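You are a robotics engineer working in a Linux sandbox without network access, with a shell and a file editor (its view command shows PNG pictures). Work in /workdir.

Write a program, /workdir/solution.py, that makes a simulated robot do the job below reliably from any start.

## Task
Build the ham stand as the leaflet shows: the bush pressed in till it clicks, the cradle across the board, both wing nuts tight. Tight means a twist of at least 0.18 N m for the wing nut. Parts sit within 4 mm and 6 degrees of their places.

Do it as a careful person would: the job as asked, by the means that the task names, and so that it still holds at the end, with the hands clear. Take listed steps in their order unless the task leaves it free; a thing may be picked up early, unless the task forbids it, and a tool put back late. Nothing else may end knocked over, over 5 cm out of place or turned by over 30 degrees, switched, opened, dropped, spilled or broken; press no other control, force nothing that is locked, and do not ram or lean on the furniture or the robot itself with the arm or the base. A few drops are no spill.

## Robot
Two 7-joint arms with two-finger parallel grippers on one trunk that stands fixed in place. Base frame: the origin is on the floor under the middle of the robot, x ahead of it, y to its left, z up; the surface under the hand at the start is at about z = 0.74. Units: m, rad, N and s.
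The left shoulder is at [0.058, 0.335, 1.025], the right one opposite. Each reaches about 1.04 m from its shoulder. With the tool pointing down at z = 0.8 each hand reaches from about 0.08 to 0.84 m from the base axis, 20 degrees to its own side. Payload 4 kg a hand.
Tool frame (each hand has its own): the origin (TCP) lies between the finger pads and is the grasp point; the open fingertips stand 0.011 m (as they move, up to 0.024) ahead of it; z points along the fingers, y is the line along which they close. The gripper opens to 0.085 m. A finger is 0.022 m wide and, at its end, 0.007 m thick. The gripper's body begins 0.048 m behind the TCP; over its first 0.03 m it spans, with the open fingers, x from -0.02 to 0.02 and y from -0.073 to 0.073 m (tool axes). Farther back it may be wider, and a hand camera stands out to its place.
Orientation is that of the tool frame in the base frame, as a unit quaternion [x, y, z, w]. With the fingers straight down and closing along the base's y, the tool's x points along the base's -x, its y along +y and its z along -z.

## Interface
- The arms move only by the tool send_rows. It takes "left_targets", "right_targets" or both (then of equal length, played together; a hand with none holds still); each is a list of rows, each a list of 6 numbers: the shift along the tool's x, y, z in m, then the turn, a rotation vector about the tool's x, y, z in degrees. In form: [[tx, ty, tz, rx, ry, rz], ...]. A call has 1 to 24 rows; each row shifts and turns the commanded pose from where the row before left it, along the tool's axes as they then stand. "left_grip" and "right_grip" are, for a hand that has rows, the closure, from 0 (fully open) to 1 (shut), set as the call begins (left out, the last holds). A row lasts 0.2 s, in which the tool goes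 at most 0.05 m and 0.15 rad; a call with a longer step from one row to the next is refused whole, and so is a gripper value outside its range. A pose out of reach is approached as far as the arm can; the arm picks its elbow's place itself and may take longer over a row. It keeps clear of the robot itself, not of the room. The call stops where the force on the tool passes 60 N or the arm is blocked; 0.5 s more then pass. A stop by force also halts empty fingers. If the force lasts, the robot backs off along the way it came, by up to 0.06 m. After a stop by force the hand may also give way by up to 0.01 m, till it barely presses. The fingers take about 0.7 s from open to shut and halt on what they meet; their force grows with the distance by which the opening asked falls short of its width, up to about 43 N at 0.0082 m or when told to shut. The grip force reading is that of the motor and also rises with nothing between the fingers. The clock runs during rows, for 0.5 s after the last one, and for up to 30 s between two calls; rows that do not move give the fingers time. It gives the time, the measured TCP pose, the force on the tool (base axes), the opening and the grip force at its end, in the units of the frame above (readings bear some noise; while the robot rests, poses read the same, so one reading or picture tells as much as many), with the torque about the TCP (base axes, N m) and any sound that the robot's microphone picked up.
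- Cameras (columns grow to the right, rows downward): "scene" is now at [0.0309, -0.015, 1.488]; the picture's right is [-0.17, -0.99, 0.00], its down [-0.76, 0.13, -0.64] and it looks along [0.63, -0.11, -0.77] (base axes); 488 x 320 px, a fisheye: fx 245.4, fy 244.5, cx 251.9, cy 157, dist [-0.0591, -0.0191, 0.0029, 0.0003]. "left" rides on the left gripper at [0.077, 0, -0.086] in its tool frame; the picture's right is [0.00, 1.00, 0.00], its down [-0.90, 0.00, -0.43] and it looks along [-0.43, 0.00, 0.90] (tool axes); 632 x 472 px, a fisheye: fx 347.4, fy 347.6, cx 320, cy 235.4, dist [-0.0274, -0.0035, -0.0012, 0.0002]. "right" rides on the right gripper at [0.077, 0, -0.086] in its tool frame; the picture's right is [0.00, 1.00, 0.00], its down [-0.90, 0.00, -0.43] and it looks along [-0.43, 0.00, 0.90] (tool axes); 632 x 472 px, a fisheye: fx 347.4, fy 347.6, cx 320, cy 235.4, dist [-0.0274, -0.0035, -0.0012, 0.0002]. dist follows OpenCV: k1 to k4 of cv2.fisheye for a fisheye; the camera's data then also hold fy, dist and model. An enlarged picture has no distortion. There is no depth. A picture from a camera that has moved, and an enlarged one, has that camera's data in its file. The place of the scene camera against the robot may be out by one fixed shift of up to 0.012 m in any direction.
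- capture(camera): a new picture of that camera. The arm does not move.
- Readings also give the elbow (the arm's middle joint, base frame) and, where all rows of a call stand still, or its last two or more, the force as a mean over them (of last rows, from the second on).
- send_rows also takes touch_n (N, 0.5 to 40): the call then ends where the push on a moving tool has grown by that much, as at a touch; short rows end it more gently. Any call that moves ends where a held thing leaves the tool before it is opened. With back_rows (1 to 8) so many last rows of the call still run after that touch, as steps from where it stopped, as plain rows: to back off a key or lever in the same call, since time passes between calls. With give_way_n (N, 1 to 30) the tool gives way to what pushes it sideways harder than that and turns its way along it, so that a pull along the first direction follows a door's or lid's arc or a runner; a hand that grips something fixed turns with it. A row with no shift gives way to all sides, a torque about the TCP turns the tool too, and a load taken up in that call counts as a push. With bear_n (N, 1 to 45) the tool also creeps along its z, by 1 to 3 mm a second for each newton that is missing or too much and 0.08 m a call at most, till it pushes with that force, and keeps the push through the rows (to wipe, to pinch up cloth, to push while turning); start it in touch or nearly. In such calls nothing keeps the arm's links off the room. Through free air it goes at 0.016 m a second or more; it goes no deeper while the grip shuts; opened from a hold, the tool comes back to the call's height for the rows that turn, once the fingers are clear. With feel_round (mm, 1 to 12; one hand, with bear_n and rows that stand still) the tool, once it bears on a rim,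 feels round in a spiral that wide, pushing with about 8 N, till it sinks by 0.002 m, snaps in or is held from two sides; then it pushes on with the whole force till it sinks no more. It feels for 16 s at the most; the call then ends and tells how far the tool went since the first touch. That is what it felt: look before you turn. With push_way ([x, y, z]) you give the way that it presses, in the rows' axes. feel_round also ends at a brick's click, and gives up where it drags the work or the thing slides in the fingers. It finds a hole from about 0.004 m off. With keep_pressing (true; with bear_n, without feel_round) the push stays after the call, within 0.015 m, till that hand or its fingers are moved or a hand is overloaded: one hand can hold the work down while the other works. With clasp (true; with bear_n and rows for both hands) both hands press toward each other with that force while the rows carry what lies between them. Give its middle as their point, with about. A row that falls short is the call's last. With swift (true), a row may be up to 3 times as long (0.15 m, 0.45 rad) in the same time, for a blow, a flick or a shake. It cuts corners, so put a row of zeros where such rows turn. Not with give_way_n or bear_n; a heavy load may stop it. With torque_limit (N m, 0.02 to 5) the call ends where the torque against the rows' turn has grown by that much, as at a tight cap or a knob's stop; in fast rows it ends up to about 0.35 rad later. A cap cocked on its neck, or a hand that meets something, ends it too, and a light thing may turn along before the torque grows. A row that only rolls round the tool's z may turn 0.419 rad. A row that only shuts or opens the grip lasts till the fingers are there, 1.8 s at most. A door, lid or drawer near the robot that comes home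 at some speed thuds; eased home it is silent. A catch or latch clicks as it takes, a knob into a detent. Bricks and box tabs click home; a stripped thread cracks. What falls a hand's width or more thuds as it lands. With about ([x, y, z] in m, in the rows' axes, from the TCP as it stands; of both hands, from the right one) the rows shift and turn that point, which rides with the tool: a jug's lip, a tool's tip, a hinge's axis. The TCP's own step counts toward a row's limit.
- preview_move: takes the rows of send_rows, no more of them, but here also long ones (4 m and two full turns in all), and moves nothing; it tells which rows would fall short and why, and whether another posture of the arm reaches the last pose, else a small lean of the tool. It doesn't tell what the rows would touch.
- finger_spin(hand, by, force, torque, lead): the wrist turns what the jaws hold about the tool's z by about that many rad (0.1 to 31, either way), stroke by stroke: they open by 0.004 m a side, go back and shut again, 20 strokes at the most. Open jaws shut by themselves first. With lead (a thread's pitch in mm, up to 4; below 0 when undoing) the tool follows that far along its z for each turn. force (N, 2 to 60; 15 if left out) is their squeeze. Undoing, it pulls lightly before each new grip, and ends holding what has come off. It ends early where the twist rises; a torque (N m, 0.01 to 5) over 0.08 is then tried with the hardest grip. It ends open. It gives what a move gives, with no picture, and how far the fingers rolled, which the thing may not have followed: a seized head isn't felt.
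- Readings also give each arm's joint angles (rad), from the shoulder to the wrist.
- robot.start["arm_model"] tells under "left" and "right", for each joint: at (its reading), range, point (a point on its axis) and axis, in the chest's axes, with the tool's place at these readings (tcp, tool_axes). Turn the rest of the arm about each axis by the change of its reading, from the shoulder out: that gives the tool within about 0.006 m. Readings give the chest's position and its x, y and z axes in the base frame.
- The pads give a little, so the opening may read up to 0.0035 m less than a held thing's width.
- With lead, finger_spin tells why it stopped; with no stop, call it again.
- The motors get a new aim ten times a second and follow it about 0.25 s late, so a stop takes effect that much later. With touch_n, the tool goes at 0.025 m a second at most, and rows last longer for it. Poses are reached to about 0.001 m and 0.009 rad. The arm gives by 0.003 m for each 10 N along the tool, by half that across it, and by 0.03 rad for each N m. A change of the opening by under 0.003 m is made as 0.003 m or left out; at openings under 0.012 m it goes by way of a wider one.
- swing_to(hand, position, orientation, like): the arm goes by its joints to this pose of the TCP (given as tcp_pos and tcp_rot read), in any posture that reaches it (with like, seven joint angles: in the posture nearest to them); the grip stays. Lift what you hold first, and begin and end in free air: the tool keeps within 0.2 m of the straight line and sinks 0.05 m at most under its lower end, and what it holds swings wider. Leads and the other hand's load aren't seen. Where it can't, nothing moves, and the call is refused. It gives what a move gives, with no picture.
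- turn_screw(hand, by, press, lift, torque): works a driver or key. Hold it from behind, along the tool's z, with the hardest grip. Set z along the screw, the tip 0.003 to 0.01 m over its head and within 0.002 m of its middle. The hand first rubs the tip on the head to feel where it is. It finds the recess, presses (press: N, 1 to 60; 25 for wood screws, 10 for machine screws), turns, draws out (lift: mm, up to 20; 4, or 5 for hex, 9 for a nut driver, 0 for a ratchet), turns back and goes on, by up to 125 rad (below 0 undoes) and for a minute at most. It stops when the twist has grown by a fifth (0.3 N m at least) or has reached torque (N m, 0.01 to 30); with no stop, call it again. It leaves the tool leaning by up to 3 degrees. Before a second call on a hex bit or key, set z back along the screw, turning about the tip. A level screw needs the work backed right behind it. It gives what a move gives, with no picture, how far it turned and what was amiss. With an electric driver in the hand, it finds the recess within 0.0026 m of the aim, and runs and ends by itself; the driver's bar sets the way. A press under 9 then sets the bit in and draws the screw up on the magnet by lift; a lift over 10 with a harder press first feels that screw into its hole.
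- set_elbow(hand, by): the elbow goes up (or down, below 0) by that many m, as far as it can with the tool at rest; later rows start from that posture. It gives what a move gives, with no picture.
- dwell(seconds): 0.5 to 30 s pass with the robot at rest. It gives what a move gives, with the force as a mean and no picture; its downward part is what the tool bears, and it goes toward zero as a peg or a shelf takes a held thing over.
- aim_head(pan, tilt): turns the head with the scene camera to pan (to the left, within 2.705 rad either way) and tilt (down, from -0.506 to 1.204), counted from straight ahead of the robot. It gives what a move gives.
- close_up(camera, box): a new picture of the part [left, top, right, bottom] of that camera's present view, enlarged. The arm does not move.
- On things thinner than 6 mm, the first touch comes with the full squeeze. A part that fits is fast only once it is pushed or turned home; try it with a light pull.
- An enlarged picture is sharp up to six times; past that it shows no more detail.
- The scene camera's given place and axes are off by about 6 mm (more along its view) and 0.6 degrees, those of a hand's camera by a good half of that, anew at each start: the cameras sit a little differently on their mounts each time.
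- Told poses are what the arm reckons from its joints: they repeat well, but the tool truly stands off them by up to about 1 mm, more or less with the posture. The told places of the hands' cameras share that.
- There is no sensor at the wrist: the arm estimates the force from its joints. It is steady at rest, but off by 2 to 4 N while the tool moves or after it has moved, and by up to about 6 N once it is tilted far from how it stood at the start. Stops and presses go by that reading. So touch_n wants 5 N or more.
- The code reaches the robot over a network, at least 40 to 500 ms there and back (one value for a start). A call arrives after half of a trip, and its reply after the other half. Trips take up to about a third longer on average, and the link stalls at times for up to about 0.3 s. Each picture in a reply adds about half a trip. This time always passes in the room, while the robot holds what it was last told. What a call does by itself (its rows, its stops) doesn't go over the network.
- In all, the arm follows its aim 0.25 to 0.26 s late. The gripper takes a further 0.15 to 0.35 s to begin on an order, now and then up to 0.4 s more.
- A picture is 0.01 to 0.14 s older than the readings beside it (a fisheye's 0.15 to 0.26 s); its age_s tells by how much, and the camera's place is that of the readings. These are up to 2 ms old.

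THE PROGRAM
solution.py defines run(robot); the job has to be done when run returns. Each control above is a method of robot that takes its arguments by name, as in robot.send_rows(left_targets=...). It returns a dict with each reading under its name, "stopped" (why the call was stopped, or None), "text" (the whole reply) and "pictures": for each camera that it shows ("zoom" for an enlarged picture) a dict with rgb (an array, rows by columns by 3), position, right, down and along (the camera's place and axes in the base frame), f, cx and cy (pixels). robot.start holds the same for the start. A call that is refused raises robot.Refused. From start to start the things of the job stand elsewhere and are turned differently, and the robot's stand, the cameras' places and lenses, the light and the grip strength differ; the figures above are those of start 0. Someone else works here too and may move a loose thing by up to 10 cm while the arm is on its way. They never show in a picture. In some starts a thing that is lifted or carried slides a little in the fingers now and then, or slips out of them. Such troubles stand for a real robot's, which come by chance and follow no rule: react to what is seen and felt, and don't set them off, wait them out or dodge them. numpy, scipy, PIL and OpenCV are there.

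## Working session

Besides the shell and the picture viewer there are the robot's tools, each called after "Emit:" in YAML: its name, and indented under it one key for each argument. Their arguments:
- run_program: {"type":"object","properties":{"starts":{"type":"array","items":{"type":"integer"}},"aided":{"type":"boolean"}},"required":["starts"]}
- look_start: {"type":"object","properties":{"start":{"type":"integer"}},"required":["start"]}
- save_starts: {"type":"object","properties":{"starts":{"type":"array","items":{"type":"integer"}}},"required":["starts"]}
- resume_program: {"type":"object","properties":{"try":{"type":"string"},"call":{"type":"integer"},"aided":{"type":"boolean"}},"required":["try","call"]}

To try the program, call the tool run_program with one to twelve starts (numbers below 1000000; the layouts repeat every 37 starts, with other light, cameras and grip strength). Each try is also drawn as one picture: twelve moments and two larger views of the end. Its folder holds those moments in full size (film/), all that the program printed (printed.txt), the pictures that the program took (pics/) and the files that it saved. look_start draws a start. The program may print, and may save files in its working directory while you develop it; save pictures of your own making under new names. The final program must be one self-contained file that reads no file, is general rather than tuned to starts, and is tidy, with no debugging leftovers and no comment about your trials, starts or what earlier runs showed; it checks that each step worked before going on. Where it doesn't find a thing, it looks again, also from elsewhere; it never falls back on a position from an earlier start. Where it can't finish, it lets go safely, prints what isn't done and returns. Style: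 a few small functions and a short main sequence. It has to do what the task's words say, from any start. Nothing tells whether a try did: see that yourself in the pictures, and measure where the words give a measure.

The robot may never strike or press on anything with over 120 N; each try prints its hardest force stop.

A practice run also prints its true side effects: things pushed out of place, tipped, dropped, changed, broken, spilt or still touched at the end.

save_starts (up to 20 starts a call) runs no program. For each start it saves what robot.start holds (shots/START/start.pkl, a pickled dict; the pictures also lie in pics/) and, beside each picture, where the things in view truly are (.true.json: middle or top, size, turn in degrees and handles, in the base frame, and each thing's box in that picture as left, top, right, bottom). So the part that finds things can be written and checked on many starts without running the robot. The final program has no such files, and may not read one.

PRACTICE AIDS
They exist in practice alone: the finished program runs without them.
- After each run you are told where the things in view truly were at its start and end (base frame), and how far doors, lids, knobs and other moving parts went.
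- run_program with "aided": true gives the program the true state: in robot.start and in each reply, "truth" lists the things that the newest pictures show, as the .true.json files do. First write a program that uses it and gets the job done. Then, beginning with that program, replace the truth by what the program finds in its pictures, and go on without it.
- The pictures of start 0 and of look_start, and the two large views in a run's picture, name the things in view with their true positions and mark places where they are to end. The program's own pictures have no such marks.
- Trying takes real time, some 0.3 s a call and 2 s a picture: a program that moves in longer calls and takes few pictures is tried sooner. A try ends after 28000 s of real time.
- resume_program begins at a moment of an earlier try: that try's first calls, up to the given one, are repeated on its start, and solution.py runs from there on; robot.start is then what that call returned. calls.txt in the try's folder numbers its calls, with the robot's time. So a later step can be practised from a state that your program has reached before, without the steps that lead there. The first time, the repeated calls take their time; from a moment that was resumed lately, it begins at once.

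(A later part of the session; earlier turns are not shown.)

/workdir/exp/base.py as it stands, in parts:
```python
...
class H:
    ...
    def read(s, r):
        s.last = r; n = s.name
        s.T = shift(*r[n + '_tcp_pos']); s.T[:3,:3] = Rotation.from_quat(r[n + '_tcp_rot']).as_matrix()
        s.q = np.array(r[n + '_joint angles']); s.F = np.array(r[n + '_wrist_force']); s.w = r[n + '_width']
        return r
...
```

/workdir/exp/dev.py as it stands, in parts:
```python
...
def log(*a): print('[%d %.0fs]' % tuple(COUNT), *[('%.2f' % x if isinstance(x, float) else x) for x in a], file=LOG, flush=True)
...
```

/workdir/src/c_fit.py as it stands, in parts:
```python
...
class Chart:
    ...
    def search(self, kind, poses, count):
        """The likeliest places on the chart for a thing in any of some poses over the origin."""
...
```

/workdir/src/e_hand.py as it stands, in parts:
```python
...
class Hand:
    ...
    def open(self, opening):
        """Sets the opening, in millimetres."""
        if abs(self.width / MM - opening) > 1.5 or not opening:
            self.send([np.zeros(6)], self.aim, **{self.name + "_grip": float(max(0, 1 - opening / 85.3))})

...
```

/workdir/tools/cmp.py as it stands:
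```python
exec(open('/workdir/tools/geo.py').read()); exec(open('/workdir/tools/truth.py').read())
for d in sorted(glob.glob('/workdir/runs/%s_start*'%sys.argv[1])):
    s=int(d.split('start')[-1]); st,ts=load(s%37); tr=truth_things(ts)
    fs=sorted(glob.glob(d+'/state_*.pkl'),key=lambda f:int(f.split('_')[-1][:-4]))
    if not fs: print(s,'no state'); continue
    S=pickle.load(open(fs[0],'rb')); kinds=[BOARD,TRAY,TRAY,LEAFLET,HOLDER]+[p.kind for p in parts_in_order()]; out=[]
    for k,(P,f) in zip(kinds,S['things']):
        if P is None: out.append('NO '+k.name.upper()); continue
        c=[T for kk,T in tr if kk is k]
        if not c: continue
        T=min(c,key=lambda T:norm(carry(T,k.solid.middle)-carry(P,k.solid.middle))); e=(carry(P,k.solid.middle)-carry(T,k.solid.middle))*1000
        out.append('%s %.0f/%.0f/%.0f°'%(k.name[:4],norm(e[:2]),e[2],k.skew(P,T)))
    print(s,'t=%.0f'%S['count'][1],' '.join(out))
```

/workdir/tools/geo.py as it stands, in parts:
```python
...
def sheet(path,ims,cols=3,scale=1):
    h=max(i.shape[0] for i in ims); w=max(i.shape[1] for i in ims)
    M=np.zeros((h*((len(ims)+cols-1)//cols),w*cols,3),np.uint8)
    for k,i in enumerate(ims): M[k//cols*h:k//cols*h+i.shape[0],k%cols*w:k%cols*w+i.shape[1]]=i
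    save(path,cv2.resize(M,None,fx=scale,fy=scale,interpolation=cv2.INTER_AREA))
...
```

Emit:
run_program:
  starts: [3,8,9,12]
  aided: true

```text
start 3: the program ran to its end; ended at 120 s after 121 calls; force stops 0; side effects: none; picture: runs/013_start3/film.png
truly, at the start (base frame, m): ham stand board middle [0.675, 0.02, 0.753], turned -90.0 degrees; upright middle [0.626, 0.418, 0.752], turned -93.0 degrees; spacer sleeve middle [0.554, 0.273, 0.759], turned -93.0 degrees; upright middle [0.622, 0.332, 0.752], turned -93.0 degrees; spacer sleeve middle [0.684, 0.267, 0.759], turned -93.0 degrees; brace panel middle [0.603, -0.275, 0.758], turned 116.0 degrees; hoof saddle middle [0.723, -0.259, 0.757], turned -90.0 degrees; clamp bar middle [0.723, -0.327, 0.756], turned -90.0 degrees; hip cradle middle [0.723, -0.393, 0.783], turned -90.0 degrees; drip dish middle [0.603, -0.383, 0.754], turned 0.0 degrees; wing nut middle [0.52, -0.256, 0.754], turned -90.0 degrees; wing nut middle [0.522, -0.309, 0.751], turned 12.0 degrees; swivel bush middle [0.497, -0.363, 0.755], turned 63.0 degrees; green spares tray middle [0.638, -0.325, 0.751], turned -90.0 degrees; green parts tray middle [0.628, 0.354, 0.746], turned -93.0 degrees; ham stand leaflet middle [0.96, 0.025, 0.873], turned -96.0 degrees
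truly, at the end (base frame, m): ham stand board middle [0.675, 0.02, 0.753], turned -90.0 degrees; upright middle [0.626, 0.418, 0.752], turned -93.0 degrees; spacer sleeve middle [0.554, 0.273, 0.759], turned -93.0 degrees; upright middle [0.622, 0.332, 0.752], turned -93.0 degrees; spacer sleeve middle [0.684, 0.267, 0.759], turned -93.0 degrees; brace panel middle [0.603, -0.275, 0.758], turned 116.0 degrees; hoof saddle middle [0.723, -0.259, 0.757], turned -90.0 degrees; clamp bar middle [0.723, -0.327, 0.756], turned -90.0 degrees; hip cradle middle [0.723, -0.393, 0.783], turned -90.0 degrees; drip dish middle [0.603, -0.383, 0.754], turned 0.0 degrees; wing nut middle [0.52, -0.256, 0.754], turned -90.0 degrees; wing nut middle [0.522, -0.309, 0.751], turned 12.0 degrees; swivel bush middle [0.497, -0.363, 0.755], turned 63.0 degrees; green spares tray middle [0.638, -0.325, 0.751], turned -90.0 degrees; green parts tray middle [0.628, 0.354, 0.746], turned -93.0 degrees; ham stand leaflet middle [0.96, 0.025, 0.873], turned -96.0 degrees

start 8: the program ran to its end; ended at 149 s after 107 calls; force stops 0; side effects: none; picture: runs/013_start8/film.png
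truly, at the start (base frame, m): ham stand board middle [0.575, 0.17, 0.753], turned -90.0 degrees; upright middle [0.502, 0.564, 0.752], turned -85.0 degrees; spacer sleeve middle [0.45, 0.411, 0.759], turned -85.0 degrees; upright middle [0.51, 0.479, 0.752], turned -85.0 degrees; spacer sleeve middle [0.58, 0.422, 0.759], turned -85.0 degrees; brace panel middle [0.49, -0.115, 0.758], turned -18.0 degrees; hoof saddle middle [0.61, -0.099, 0.757], turned -90.0 degrees; clamp bar middle [0.61, -0.167, 0.756], turned -90.0 degrees; hip cradle middle [0.795, -0.23, 0.778], turned 34.0 degrees; drip dish middle [0.49, -0.223, 0.754], turned 0.0 degrees; wing nut middle [0.399, -0.078, 0.751], turned 54.0 degrees; wing nut middle [0.382, -0.175, 0.751], turned 85.0 degrees; swivel bush middle [0.407, -0.235, 0.755], turned -90.0 degrees; green spares tray middle [0.525, -0.165, 0.751], turned -90.0 degrees; green parts tray middle [0.513, 0.501, 0.746], turned -85.0 degrees; ham stand leaflet middle [0.854, 0.265, 0.873], turned -94.0 degrees
truly, at the end (base frame, m): ham stand board middle [0.575, 0.17, 0.753], turned -90.0 degrees; upright middle [0.502, 0.564, 0.752], turned -85.0 degrees; spacer sleeve middle [0.45, 0.411, 0.759], turned -85.0 degrees; upright middle [0.51, 0.479, 0.752], turned -85.0 degrees; spacer sleeve middle [0.58, 0.422, 0.759], turned -85.0 degrees; brace panel middle [0.49, -0.115, 0.758], turned -18.0 degrees; hoof saddle middle [0.61, -0.099, 0.757], turned -90.0 degrees; clamp bar middle [0.61, -0.167, 0.756], turned -90.0 degrees; hip cradle middle [0.795, -0.23, 0.778], turned 34.0 degrees; drip dish middle [0.49, -0.223, 0.754], turned 0.0 degrees; wing nut middle [0.399, -0.078, 0.751], turned 54.0 degrees; wing nut middle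 [0.382, -0.175, 0.751], turned 85.0 degrees; swivel bush middle [0.407, -0.235, 0.755], turned -90.0 degrees; green spares tray middle [0.525, -0.165, 0.751], turned -90.0 degrees; green parts tray middle [0.513, 0.501, 0.746], turned -85.0 degrees

start 9: the program ran to its end; ended at 122 s after 126 calls; force stops 0; side effects: none; picture: runs/013_start9/film.png
truly, at the start (base frame, m): ham stand board middle [0.625, 0.02, 0.753], turned -90.0 degrees; upright middle [0.578, 0.415, 0.752], turned -94.0 degrees; spacer sleeve middle [0.504, 0.272, 0.759], turned -94.0 degrees; upright middle [0.573, 0.329, 0.752], turned -94.0 degrees; spacer sleeve middle [0.634, 0.263, 0.759], turned -94.0 degrees; brace panel middle [0.54, -0.265, 0.758], turned 88.0 degrees; hoof saddle middle [0.66, -0.249, 0.757], turned -90.0 degrees; clamp bar middle [0.66, -0.317, 0.756], turned -90.0 degrees; hip cradle middle [0.599, -0.413, 0.763], turned 167.0 degrees; drip dish middle [0.533, -0.372, 0.754], turned -3.0 degrees; wing nut middle [0.444, -0.252, 0.751], turned 76.0 degrees; wing nut middle [0.457, -0.317, 0.754], turned -90.0 degrees; swivel bush middle [0.457, -0.385, 0.755], turned -90.0 degrees; green spares tray middle [0.575, -0.315, 0.751], turned -90.0 degrees; green parts tray middle [0.579, 0.351, 0.746], turned -94.0 degrees; ham stand leaflet middle [0.888, 0.001, 0.873], turned -97.0 degrees
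truly, at the end (base frame, m): ham stand board middle [0.625, 0.02, 0.753], turned -90.0 degrees; upright middle [0.578, 0.415, 0.752], turned -94.0 degrees; spacer sleeve middle [0.504, 0.272, 0.759], turned -94.0 degrees; upright middle [0.573, 0.329, 0.752], turned -94.0 degrees; spacer sleeve middle [0.634, 0.263, 0.759], turned -94.0 degrees; brace panel middle [0.54, -0.265, 0.758], turned 88.0 degrees; hoof saddle middle [0.66, -0.249, 0.757], turned -90.0 degrees; clamp bar middle [0.66, -0.317, 0.756], turned -90.0 degrees; hip cradle middle [0.599, -0.413, 0.763], turned 167.0 degrees; drip dish middle [0.533, -0.372, 0.754], turned -3.0 degrees; wing nut middle [0.444, -0.252, 0.751], turned 76.0 degrees; wing nut middle [0.457, -0.317, 0.754], turned -90.0 degrees; swivel bush middle [0.457, -0.385, 0.755], turned -90.0 degrees; green spares tray middle [0.575, -0.315, 0.751], turned -90.0 degrees; green parts tray middle [0.579, 0.351, 0.746], turned -94.0 degrees

start 12: the program ran to its end; ended at 141 s after 123 calls; force stops 0; side effects: none; picture: runs/013_start12/film.png
truly, at the start (base frame, m): ham stand board middle [0.675, 0.02, 0.753], turned -90.0 degrees; upright middle [0.616, 0.429, 0.752], turned -88.0 degrees; spacer sleeve middle [0.556, 0.279, 0.759], turned -88.0 degrees; upright middle [0.619, 0.343, 0.752], turned -88.0 degrees; spacer sleeve middle [0.686, 0.283, 0.759], turned -88.0 degrees; brace panel middle [0.59, -0.265, 0.758], turned 25.0 degrees; hoof saddle middle [0.71, -0.249, 0.757], turned -90.0 degrees; clamp bar middle [0.71, -0.317, 0.756], turned -90.0 degrees; hip cradle middle [0.797, -0.382, 0.778], turned -64.0 degrees; drip dish middle [0.59, -0.373, 0.754], turned 0.0 degrees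; wing nut middle [0.489, -0.225, 0.751], turned 8.0 degrees; wing nut middle [0.494, -0.336, 0.751], turned 35.0 degrees; swivel bush middle [0.482, -0.415, 0.755], turned 153.0 degrees; green spares tray middle [0.625, -0.315, 0.751], turned -90.0 degrees
truly, at the end (base frame, m): ham stand board middle [0.675, 0.02, 0.753], turned -90.0 degrees; upright middle [0.616, 0.429, 0.752], turned -88.0 degrees; spacer sleeve middle [0.556, 0.279, 0.759], turned -88.0 degrees; upright middle [0.619, 0.343, 0.752], turned -88.0 degrees; spacer sleeve middle [0.686, 0.283, 0.759], turned -88.0 degrees; brace panel middle [0.59, -0.265, 0.758], turned 25.0 degrees; hoof saddle middle [0.71, -0.249, 0.757], turned -90.0 degrees; clamp bar middle [0.71, -0.317, 0.756], turned -90.0 degrees; hip cradle middle [0.797, -0.382, 0.778], turned -64.0 degrees; drip dish middle [0.59, -0.373, 0.754], turned 0.0 degrees; wing nut middle [0.489, -0.225, 0.751], turned 8.0 degrees; wing nut middle [0.494, -0.336, 0.751], turned 35.0 degrees; swivel bush middle [0.482, -0.415, 0.755], turned 153.0 degrees; green spares tray middle [0.625, -0.315, 0.751], turned -90.0 degrees; green parts tray middle [0.623, 0.365, 0.746], turned -88.0 degrees
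```

```bash
cd /workdir && python3 tools/cmp.py 013; for s in 8 9; do echo == $s; grep -E "cand|ground|Trace|Error|STOP" runs/013_start$s/log.txt | sed 's/\(\.[0-9][0-9]\)[0-9]*/\1/g' | cut -c1-100; done
```

```text
12 t=140 boar 11/0/0° tray 680/0/2° tray 1/-0/0° NO HOLDER dish 0/-1/8° bush 0/1/0° crad 0/-1/0° upri 1/-3/180° NO UPRIGHT brac 1/-3/0° sadd 1/-1/0° slee 0/-0/10° slee 1/0/9° bar 1/-0/0° wing 1/1/7° wing 1/1/1°
3 t=119 boar 7/0/0° tray 1/-0/0° tray 1/-0/0° NO HOLDER dish 2/-0/0° bush 1/1/0° crad 0/-1/0° upri 1/-1/180° upri 1/-0/0° brac 2/-2/4° sadd 1/-1/0° slee 1/0/11° slee 1/0/10° bar 1/-1/0° wing 2/-0/7° wing 0/1/0°
8 t=148 boar 4/0/0° tray 1/-0/0° tray 2/-0/0° NO HOLDER dish 2/-1/5° bush 2/2/0° NO CRADLE upri 2/-1/7° upri 0/-0/180° brac 1/-4/7° NO SADDLE slee 1/1/9° slee 1/1/6° bar 1/1/0° wing 2/2/1° wing 2/2/0°
9 t=121 boar 9/0/1° tray 2/0/0° tray 3/-0/0° NO HOLDER dish 3/-3/0° bush 3/2/0° NO CRADLE upri 2/-1/1° NO UPRIGHT brac 2/-6/0° sadd 2/-0/0° slee 1/1/8° slee 2/0/5° bar 3/-1/0° wing 3/2/1° wing 2/-1/0°
== 8
[32 46s] cand upright 0.87 1.0 [501.99 565.86 750.53]
[35 50s] ground -2.15 -4.15
[37 52s] cand upright 0.85 0.93 [510.24 478.92 749.51]
[40 56s] ground 2.07 0.38
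[42 65s] cand sleeve 0.93 1.0 [579.47 423.01 758.74]
[45 69s] ground 3.11 1.67
[47 71s] cand sleeve 0.96 1.0 [449.95 411.83 758.75]
[50 74s] ground 3.17 1.73
[57 89s] cand cradle 0.48 0.90 [ 607.98 -168.72  773.87]
[59 91s] cand cradle 0.52 0.71 [ 571.89 -147.57  808.42]
[61 93s] cand cradle 0.59 0.73 [ 576.94 -147.75  816.21]
[63 96s] cand saddle 0.79 0.95 [613.04 -97.18 751.85]
[66 99s] ground -8.79 -10.79
[68 101s] cand saddle 0.40 0.89 [577.15 -63.61 757.07]
[70 103s] cand saddle 0.50 0.79 [612.24 -98.26 759.45]
[72 106s] cand bar 0.98 0.99 [ 611.24 -168.4   755.56]
[75 109s] ground 11.21 9.85
[77 112s] cand dish 0.91 0.75 [ 490.87 -225.13  751.88]
[80 115s] ground -2.27 -4.27
[82 118s] cand brace 0.96 1.0 [ 489.33 -116.04  752.37]
[85 121s] ground 2.06 0.06
[87 124s] cand bush 0.97 1.0 [ 407.53 -236.51  755.69]
[90 127s] ground 3.20 1.75
[92 131s] cand wing nut 0.77 0.95 [395.51 -78.07 745.6 ]
[95 134s] ground 3.93 2.04
[97 136s] cand wing nut 0.82 0.91 [ 381.05 -176.1   749.35]
[100 140s] ground 3.70 1.81
[102 142s] cand holder 0.91 0.96 [ 609.68 -231.61  771.75]
[107 148s] cand holder 0.21 1.0 [569.13 -93.7  748.77]
== 9
[32 33s] cand upright 0.98 0.85 [571.73 330.82 750.9 ]
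[35 35s] ground 1.48 -0.51
[37 36s] cand upright 0.84 0.91 [577.28 416.84 750.23]
[40 39s] ground -4.11 -6.11
[42 40s] cand upright 0.90 0.94 [576.96 417.65 746.16]
[45 43s] ground -7.57 -9.55
[47 48s] cand saddle 0.56 1.0 [549.73 413.35 775.83]
[49 49s] cand saddle 0.65 0.96 [609.76 185.83 750.87]
[51 52s] cand brace 0.70 1.0 [580.69 418.16 741.93]
[54 54s] ground -14.99 -16.99
[56 55s] cand brace 0.68 0.95 [510.67 423.77 737.59]
[59 58s] ground -14.24 -16.23
[61 59s] cand brace 0.53 0.94 [593.46 233.93 779.32]
[63 62s] cand holder 0.22 1.0 [563.03 420.44 748.37]
[65 63s] cand sleeve 0.93 0.98 [502.84 272.44 758.72]
[68 66s] ground 2.59 1.14
[70 67s] cand sleeve 0.91 1.0 [632.85 264.06 758.66]
[73 69s] ground 2.03 0.59
[80 83s] cand cradle 0.60 0.89 [ 660.48 -319.07  775.67]
[82 84s] cand cradle 0.63 0.83 [ 623.64 -296.15  824.  ]
[84 86s] cand cradle 0.37 0.71 [ 607.14 -424.89  747.33]
[86 88s] cand saddle 0.85 0.95 [ 663.51 -248.89  751.52]
[89 90s] ground 2.29 0.31
[91 92s] cand bar 0.98 0.97 [ 661.45 -319.75  754.55]
[94 94s] ground 9.34 7.93
[96 96s] cand dish 0.87 0.94 [ 534.36 -376.23  746.75]
[99 98s] ground -0.63 -2.13
[101 100s] cand brace 0.99 1.0 [ 539.18 -266.89  749.34]
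[104 102s] ground 3.62 2.22
[106 104s] cand bush 0.96 1.0 [ 458.27 -387.34  755.29]
[109 107s] ground 3.30 1.85
[111 109s] cand wing nut 0.73 0.93 [ 441.38 -253.79  744.97]
[114 112s] ground 3.81 1.92
[116 114s] cand wing nut 0.92 0.94 [ 457.99 -319.48  753.26]
[119 116s] ground 1.43 -0.08
[121 118s] cand holder 0.87 1.0 [ 659.92 -382.94  768.  ]
[126 121s] cand holder 0.37 0.93 [ 626.29 -103.23  758.15]
```

```bash
cd /workdir && grep -E "measure (upright|saddle|holder)" runs/013_start3/log.txt | cut -c1-130 | head -20;  grep -E "measure (upright|saddle|holder)" runs/013_start8/log.txt | cut -c1-130 | head -30; python3 - <<'E'
exec(open('tools/geo.py').read())
import re
ims=[]
for run,pat in (('013_start3','upright'),('013_start8','saddle|holder')):
  k=0
  for l in open('runs/%s/log.txt'%run):
    m=re.search(r'(v\d+) (measure) (%s) match ([\d.]+)'%pat,l)
    if m and float(m[4])>0.6:
        im=cv2.imread('runs/%s/%s_%s.jpg'%(run,m[1],m[2]))[:,-632:,::-1].copy(); cv2.putText(im,m[1]+' '+m[3]+' '+m[4],(5,40),0,1.3,(255,255,0),3); ims.append(im)
sheet('view/a.png',ims[:12],4,0.7)
E
```

```text
[32 34s] v006 measure upright match 0.94 moved [-0.27 -0.68  1.59] [-4.27 -0.39  0.19] at [509.6 424.4 753.3]
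[32 34s] v007 measure upright match 0.38 moved [-1.64 -1.09  4.33] [-6.5  -2.49  0.18] at [739.9 413.1 751.6]
[32 34s] v008 measure upright match 0.39 moved [-4.42  1.47 -1.37] [ 5.65 -0.81  0.33] at [737.1 416.8 741.4]
[32 34s] v009 measure upright match 0.94 moved [-0.35 -0.22  2.85] [ 0.13 -2.31 -0.19] at [509.5 425.3 751.1]
[35 36s] v010 measure upright match 0.79 moved [ 0.39  1.24 -3.44] [4.02 1.79 0.48] at [509.9 425.3 751.6]
[37 38s] v011 measure upright match 0.80 moved [ 0.56  1.2  -2.54] [ 5.31 -0.62  0.07] at [510.2 426.2 748. ]
[37 38s] v012 measure upright match 0.41 moved [-3.99  2.29 -6.62] [4.47 0.22 0.19] at [737.3 416.4 740.7]
[37 38s] v013 measure upright match 0.41 moved [-2.76  2.31 -7.22] [ 4.42 -0.06  0.16] at [738.6 416.3 740.7]
[37 38s] v014 measure upright match 0.84 moved [ 0.02 -0.94  1.48] [-5.45 -0.48  0.13] at [509.6 424.1 751.2]
[40 40s] v015 measure upright match 0.87 moved [-0.24  0.29 -0.7 ] [ 0.07  0.04 -0.06] at [509.4 424.5 750.6]
[42 41s] v016 measure upright match 0.91 moved [-0.51  0.19 -0.26] [-1.46 -0.68  0.34] at [505.2 337.3 752.5]
[42 41s] v017 measure upright match 0.41 moved [-2.24  0.22  1.94] [ 0.52 -2.81  0.  ] at [735.1 326.6 750.6]
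[42 41s] v018 measure upright match 0.44 moved [-4.16  0.35  3.21] [ 0.52 -2.79  0.01] at [733.2 326.7 751.9]
[42 41s] v019 measure upright match 0.92 moved [-0.51  0.27  2.5 ] [ 0.52 -2.78  0.25] at [505.1 337.4 751.2]
[45 44s] v020 measure upright match 0.93 moved [0.21 0.25 0.6 ] [-0.01  0.03 -0.02] at [505.3 337.7 751.9]
[86 90s] v037 measure saddle match 0.96 moved [-0.61  0.7   1.01] [2.89 2.55 0.15] at [ 723.5 -258.2  743.1]
[89 92s] v038 measure saddle match 0.96 moved [-0.15  0.05  0.22] [-0.02  0.01  0.04] at [ 723.3 -258.2  743.3]
[121 119s] v053 measure holder match 0.24 moved [-1.12  1.71  0.22] [-3.87  2.37 -0.12] at [672.6 -97.9 744.2]
[32 46s] v006 measure upright match 0.87 moved [-0.24  0.41 -0.28] [1.63 0.11 0.26] at [386.4 555.7 750.5]
[32 46s] v007 measure upright match 0.41 moved [-4.34  1.   -4.26] [4.69 1.84 0.51] at [613.4 577.2 743.7]
[32 46s] v008 measure upright match 0.34 moved [-2.1   0.04 -1.35] [-5.25 -0.45  0.24] at [615.7 575.6 749.5]
[32 46s] v009 measure upright match 0.84 moved [-0.02 -0.07 -1.47] [-4.31  1.54  0.73] at [386.8 554.4 753.2]
[35 50s] v010 measure upright match 0.85 moved [0.13 0.22 0.06] [-0.32 -0.08 -0.01] at [386.6 555.9 750.4]
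[37 52s] v011 measure upright match 0.84 moved [-0.26  0.53  1.42] [ 1.99 -2.07 -0.23] at [394.  469.6 751.4]
[37 52s] v012 measure upright match 0.38 moved [-0.5   0.4   1.32] [-3.09  2.19 -0.03] at [624.7 488.  741.5]
[37 52s] v013 measure upright match 0.34 moved [0.64 0.64 1.19] [-1.86  3.37 -0.19] at [625.6 488.  739.2]
[37 52s] v014 measure upright match 0.86 moved [ 0.3   0.56 -0.28] [-0.44  1.78 -0.22] at [394.9 469.7 757.8]
[40 56s] v015 measure upright match 0.81 moved [-0.65  0.05  2.33] [ 2.44 -3.91  0.03] at [394.  469.6 751.9]
[63 96s] v024 measure saddle match 0.79 moved [ 0.11  0.27 -0.19] [ 0.56 -0.32  0.18] at [614.2 -95.7 739. ]
[66 99s] v025 measure saddle match 0.78 moved [-0.74 -0.41  1.72] [0.65 0.26 0.2 ] at [613.4 -95.9 740.7]
[68 101s] v026 measure saddle match 0.40 moved [-0.68 -1.07  3.32] [-1.02  0.21 -0.79] at [578.1 -62.5 744.1]
[70 103s] v027 measure saddle match 0.50 moved [ 0.27 -3.17  4.32] [-1.45 -3.33 -2.7 ] at [614.1 -97.6 746.6]
[102 142s] v043 measure holder match 0.91 moved [0.01 1.84 7.82] [-2.63  1.7  -0.88] at [ 611.3 -233.6  763.1]
[105 146s] v044 measure holder match 0.63 moved [  2.71  -3.57 -13.54] [ 1.36 -5.8  -0.53] at [ 614.9 -237.   749.7]
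[107 148s] v045 measure holder match 0.22 moved [0.17 1.24 3.23] [-2.77  5.52  0.63] at [569.1 -92.6 739.8]
```

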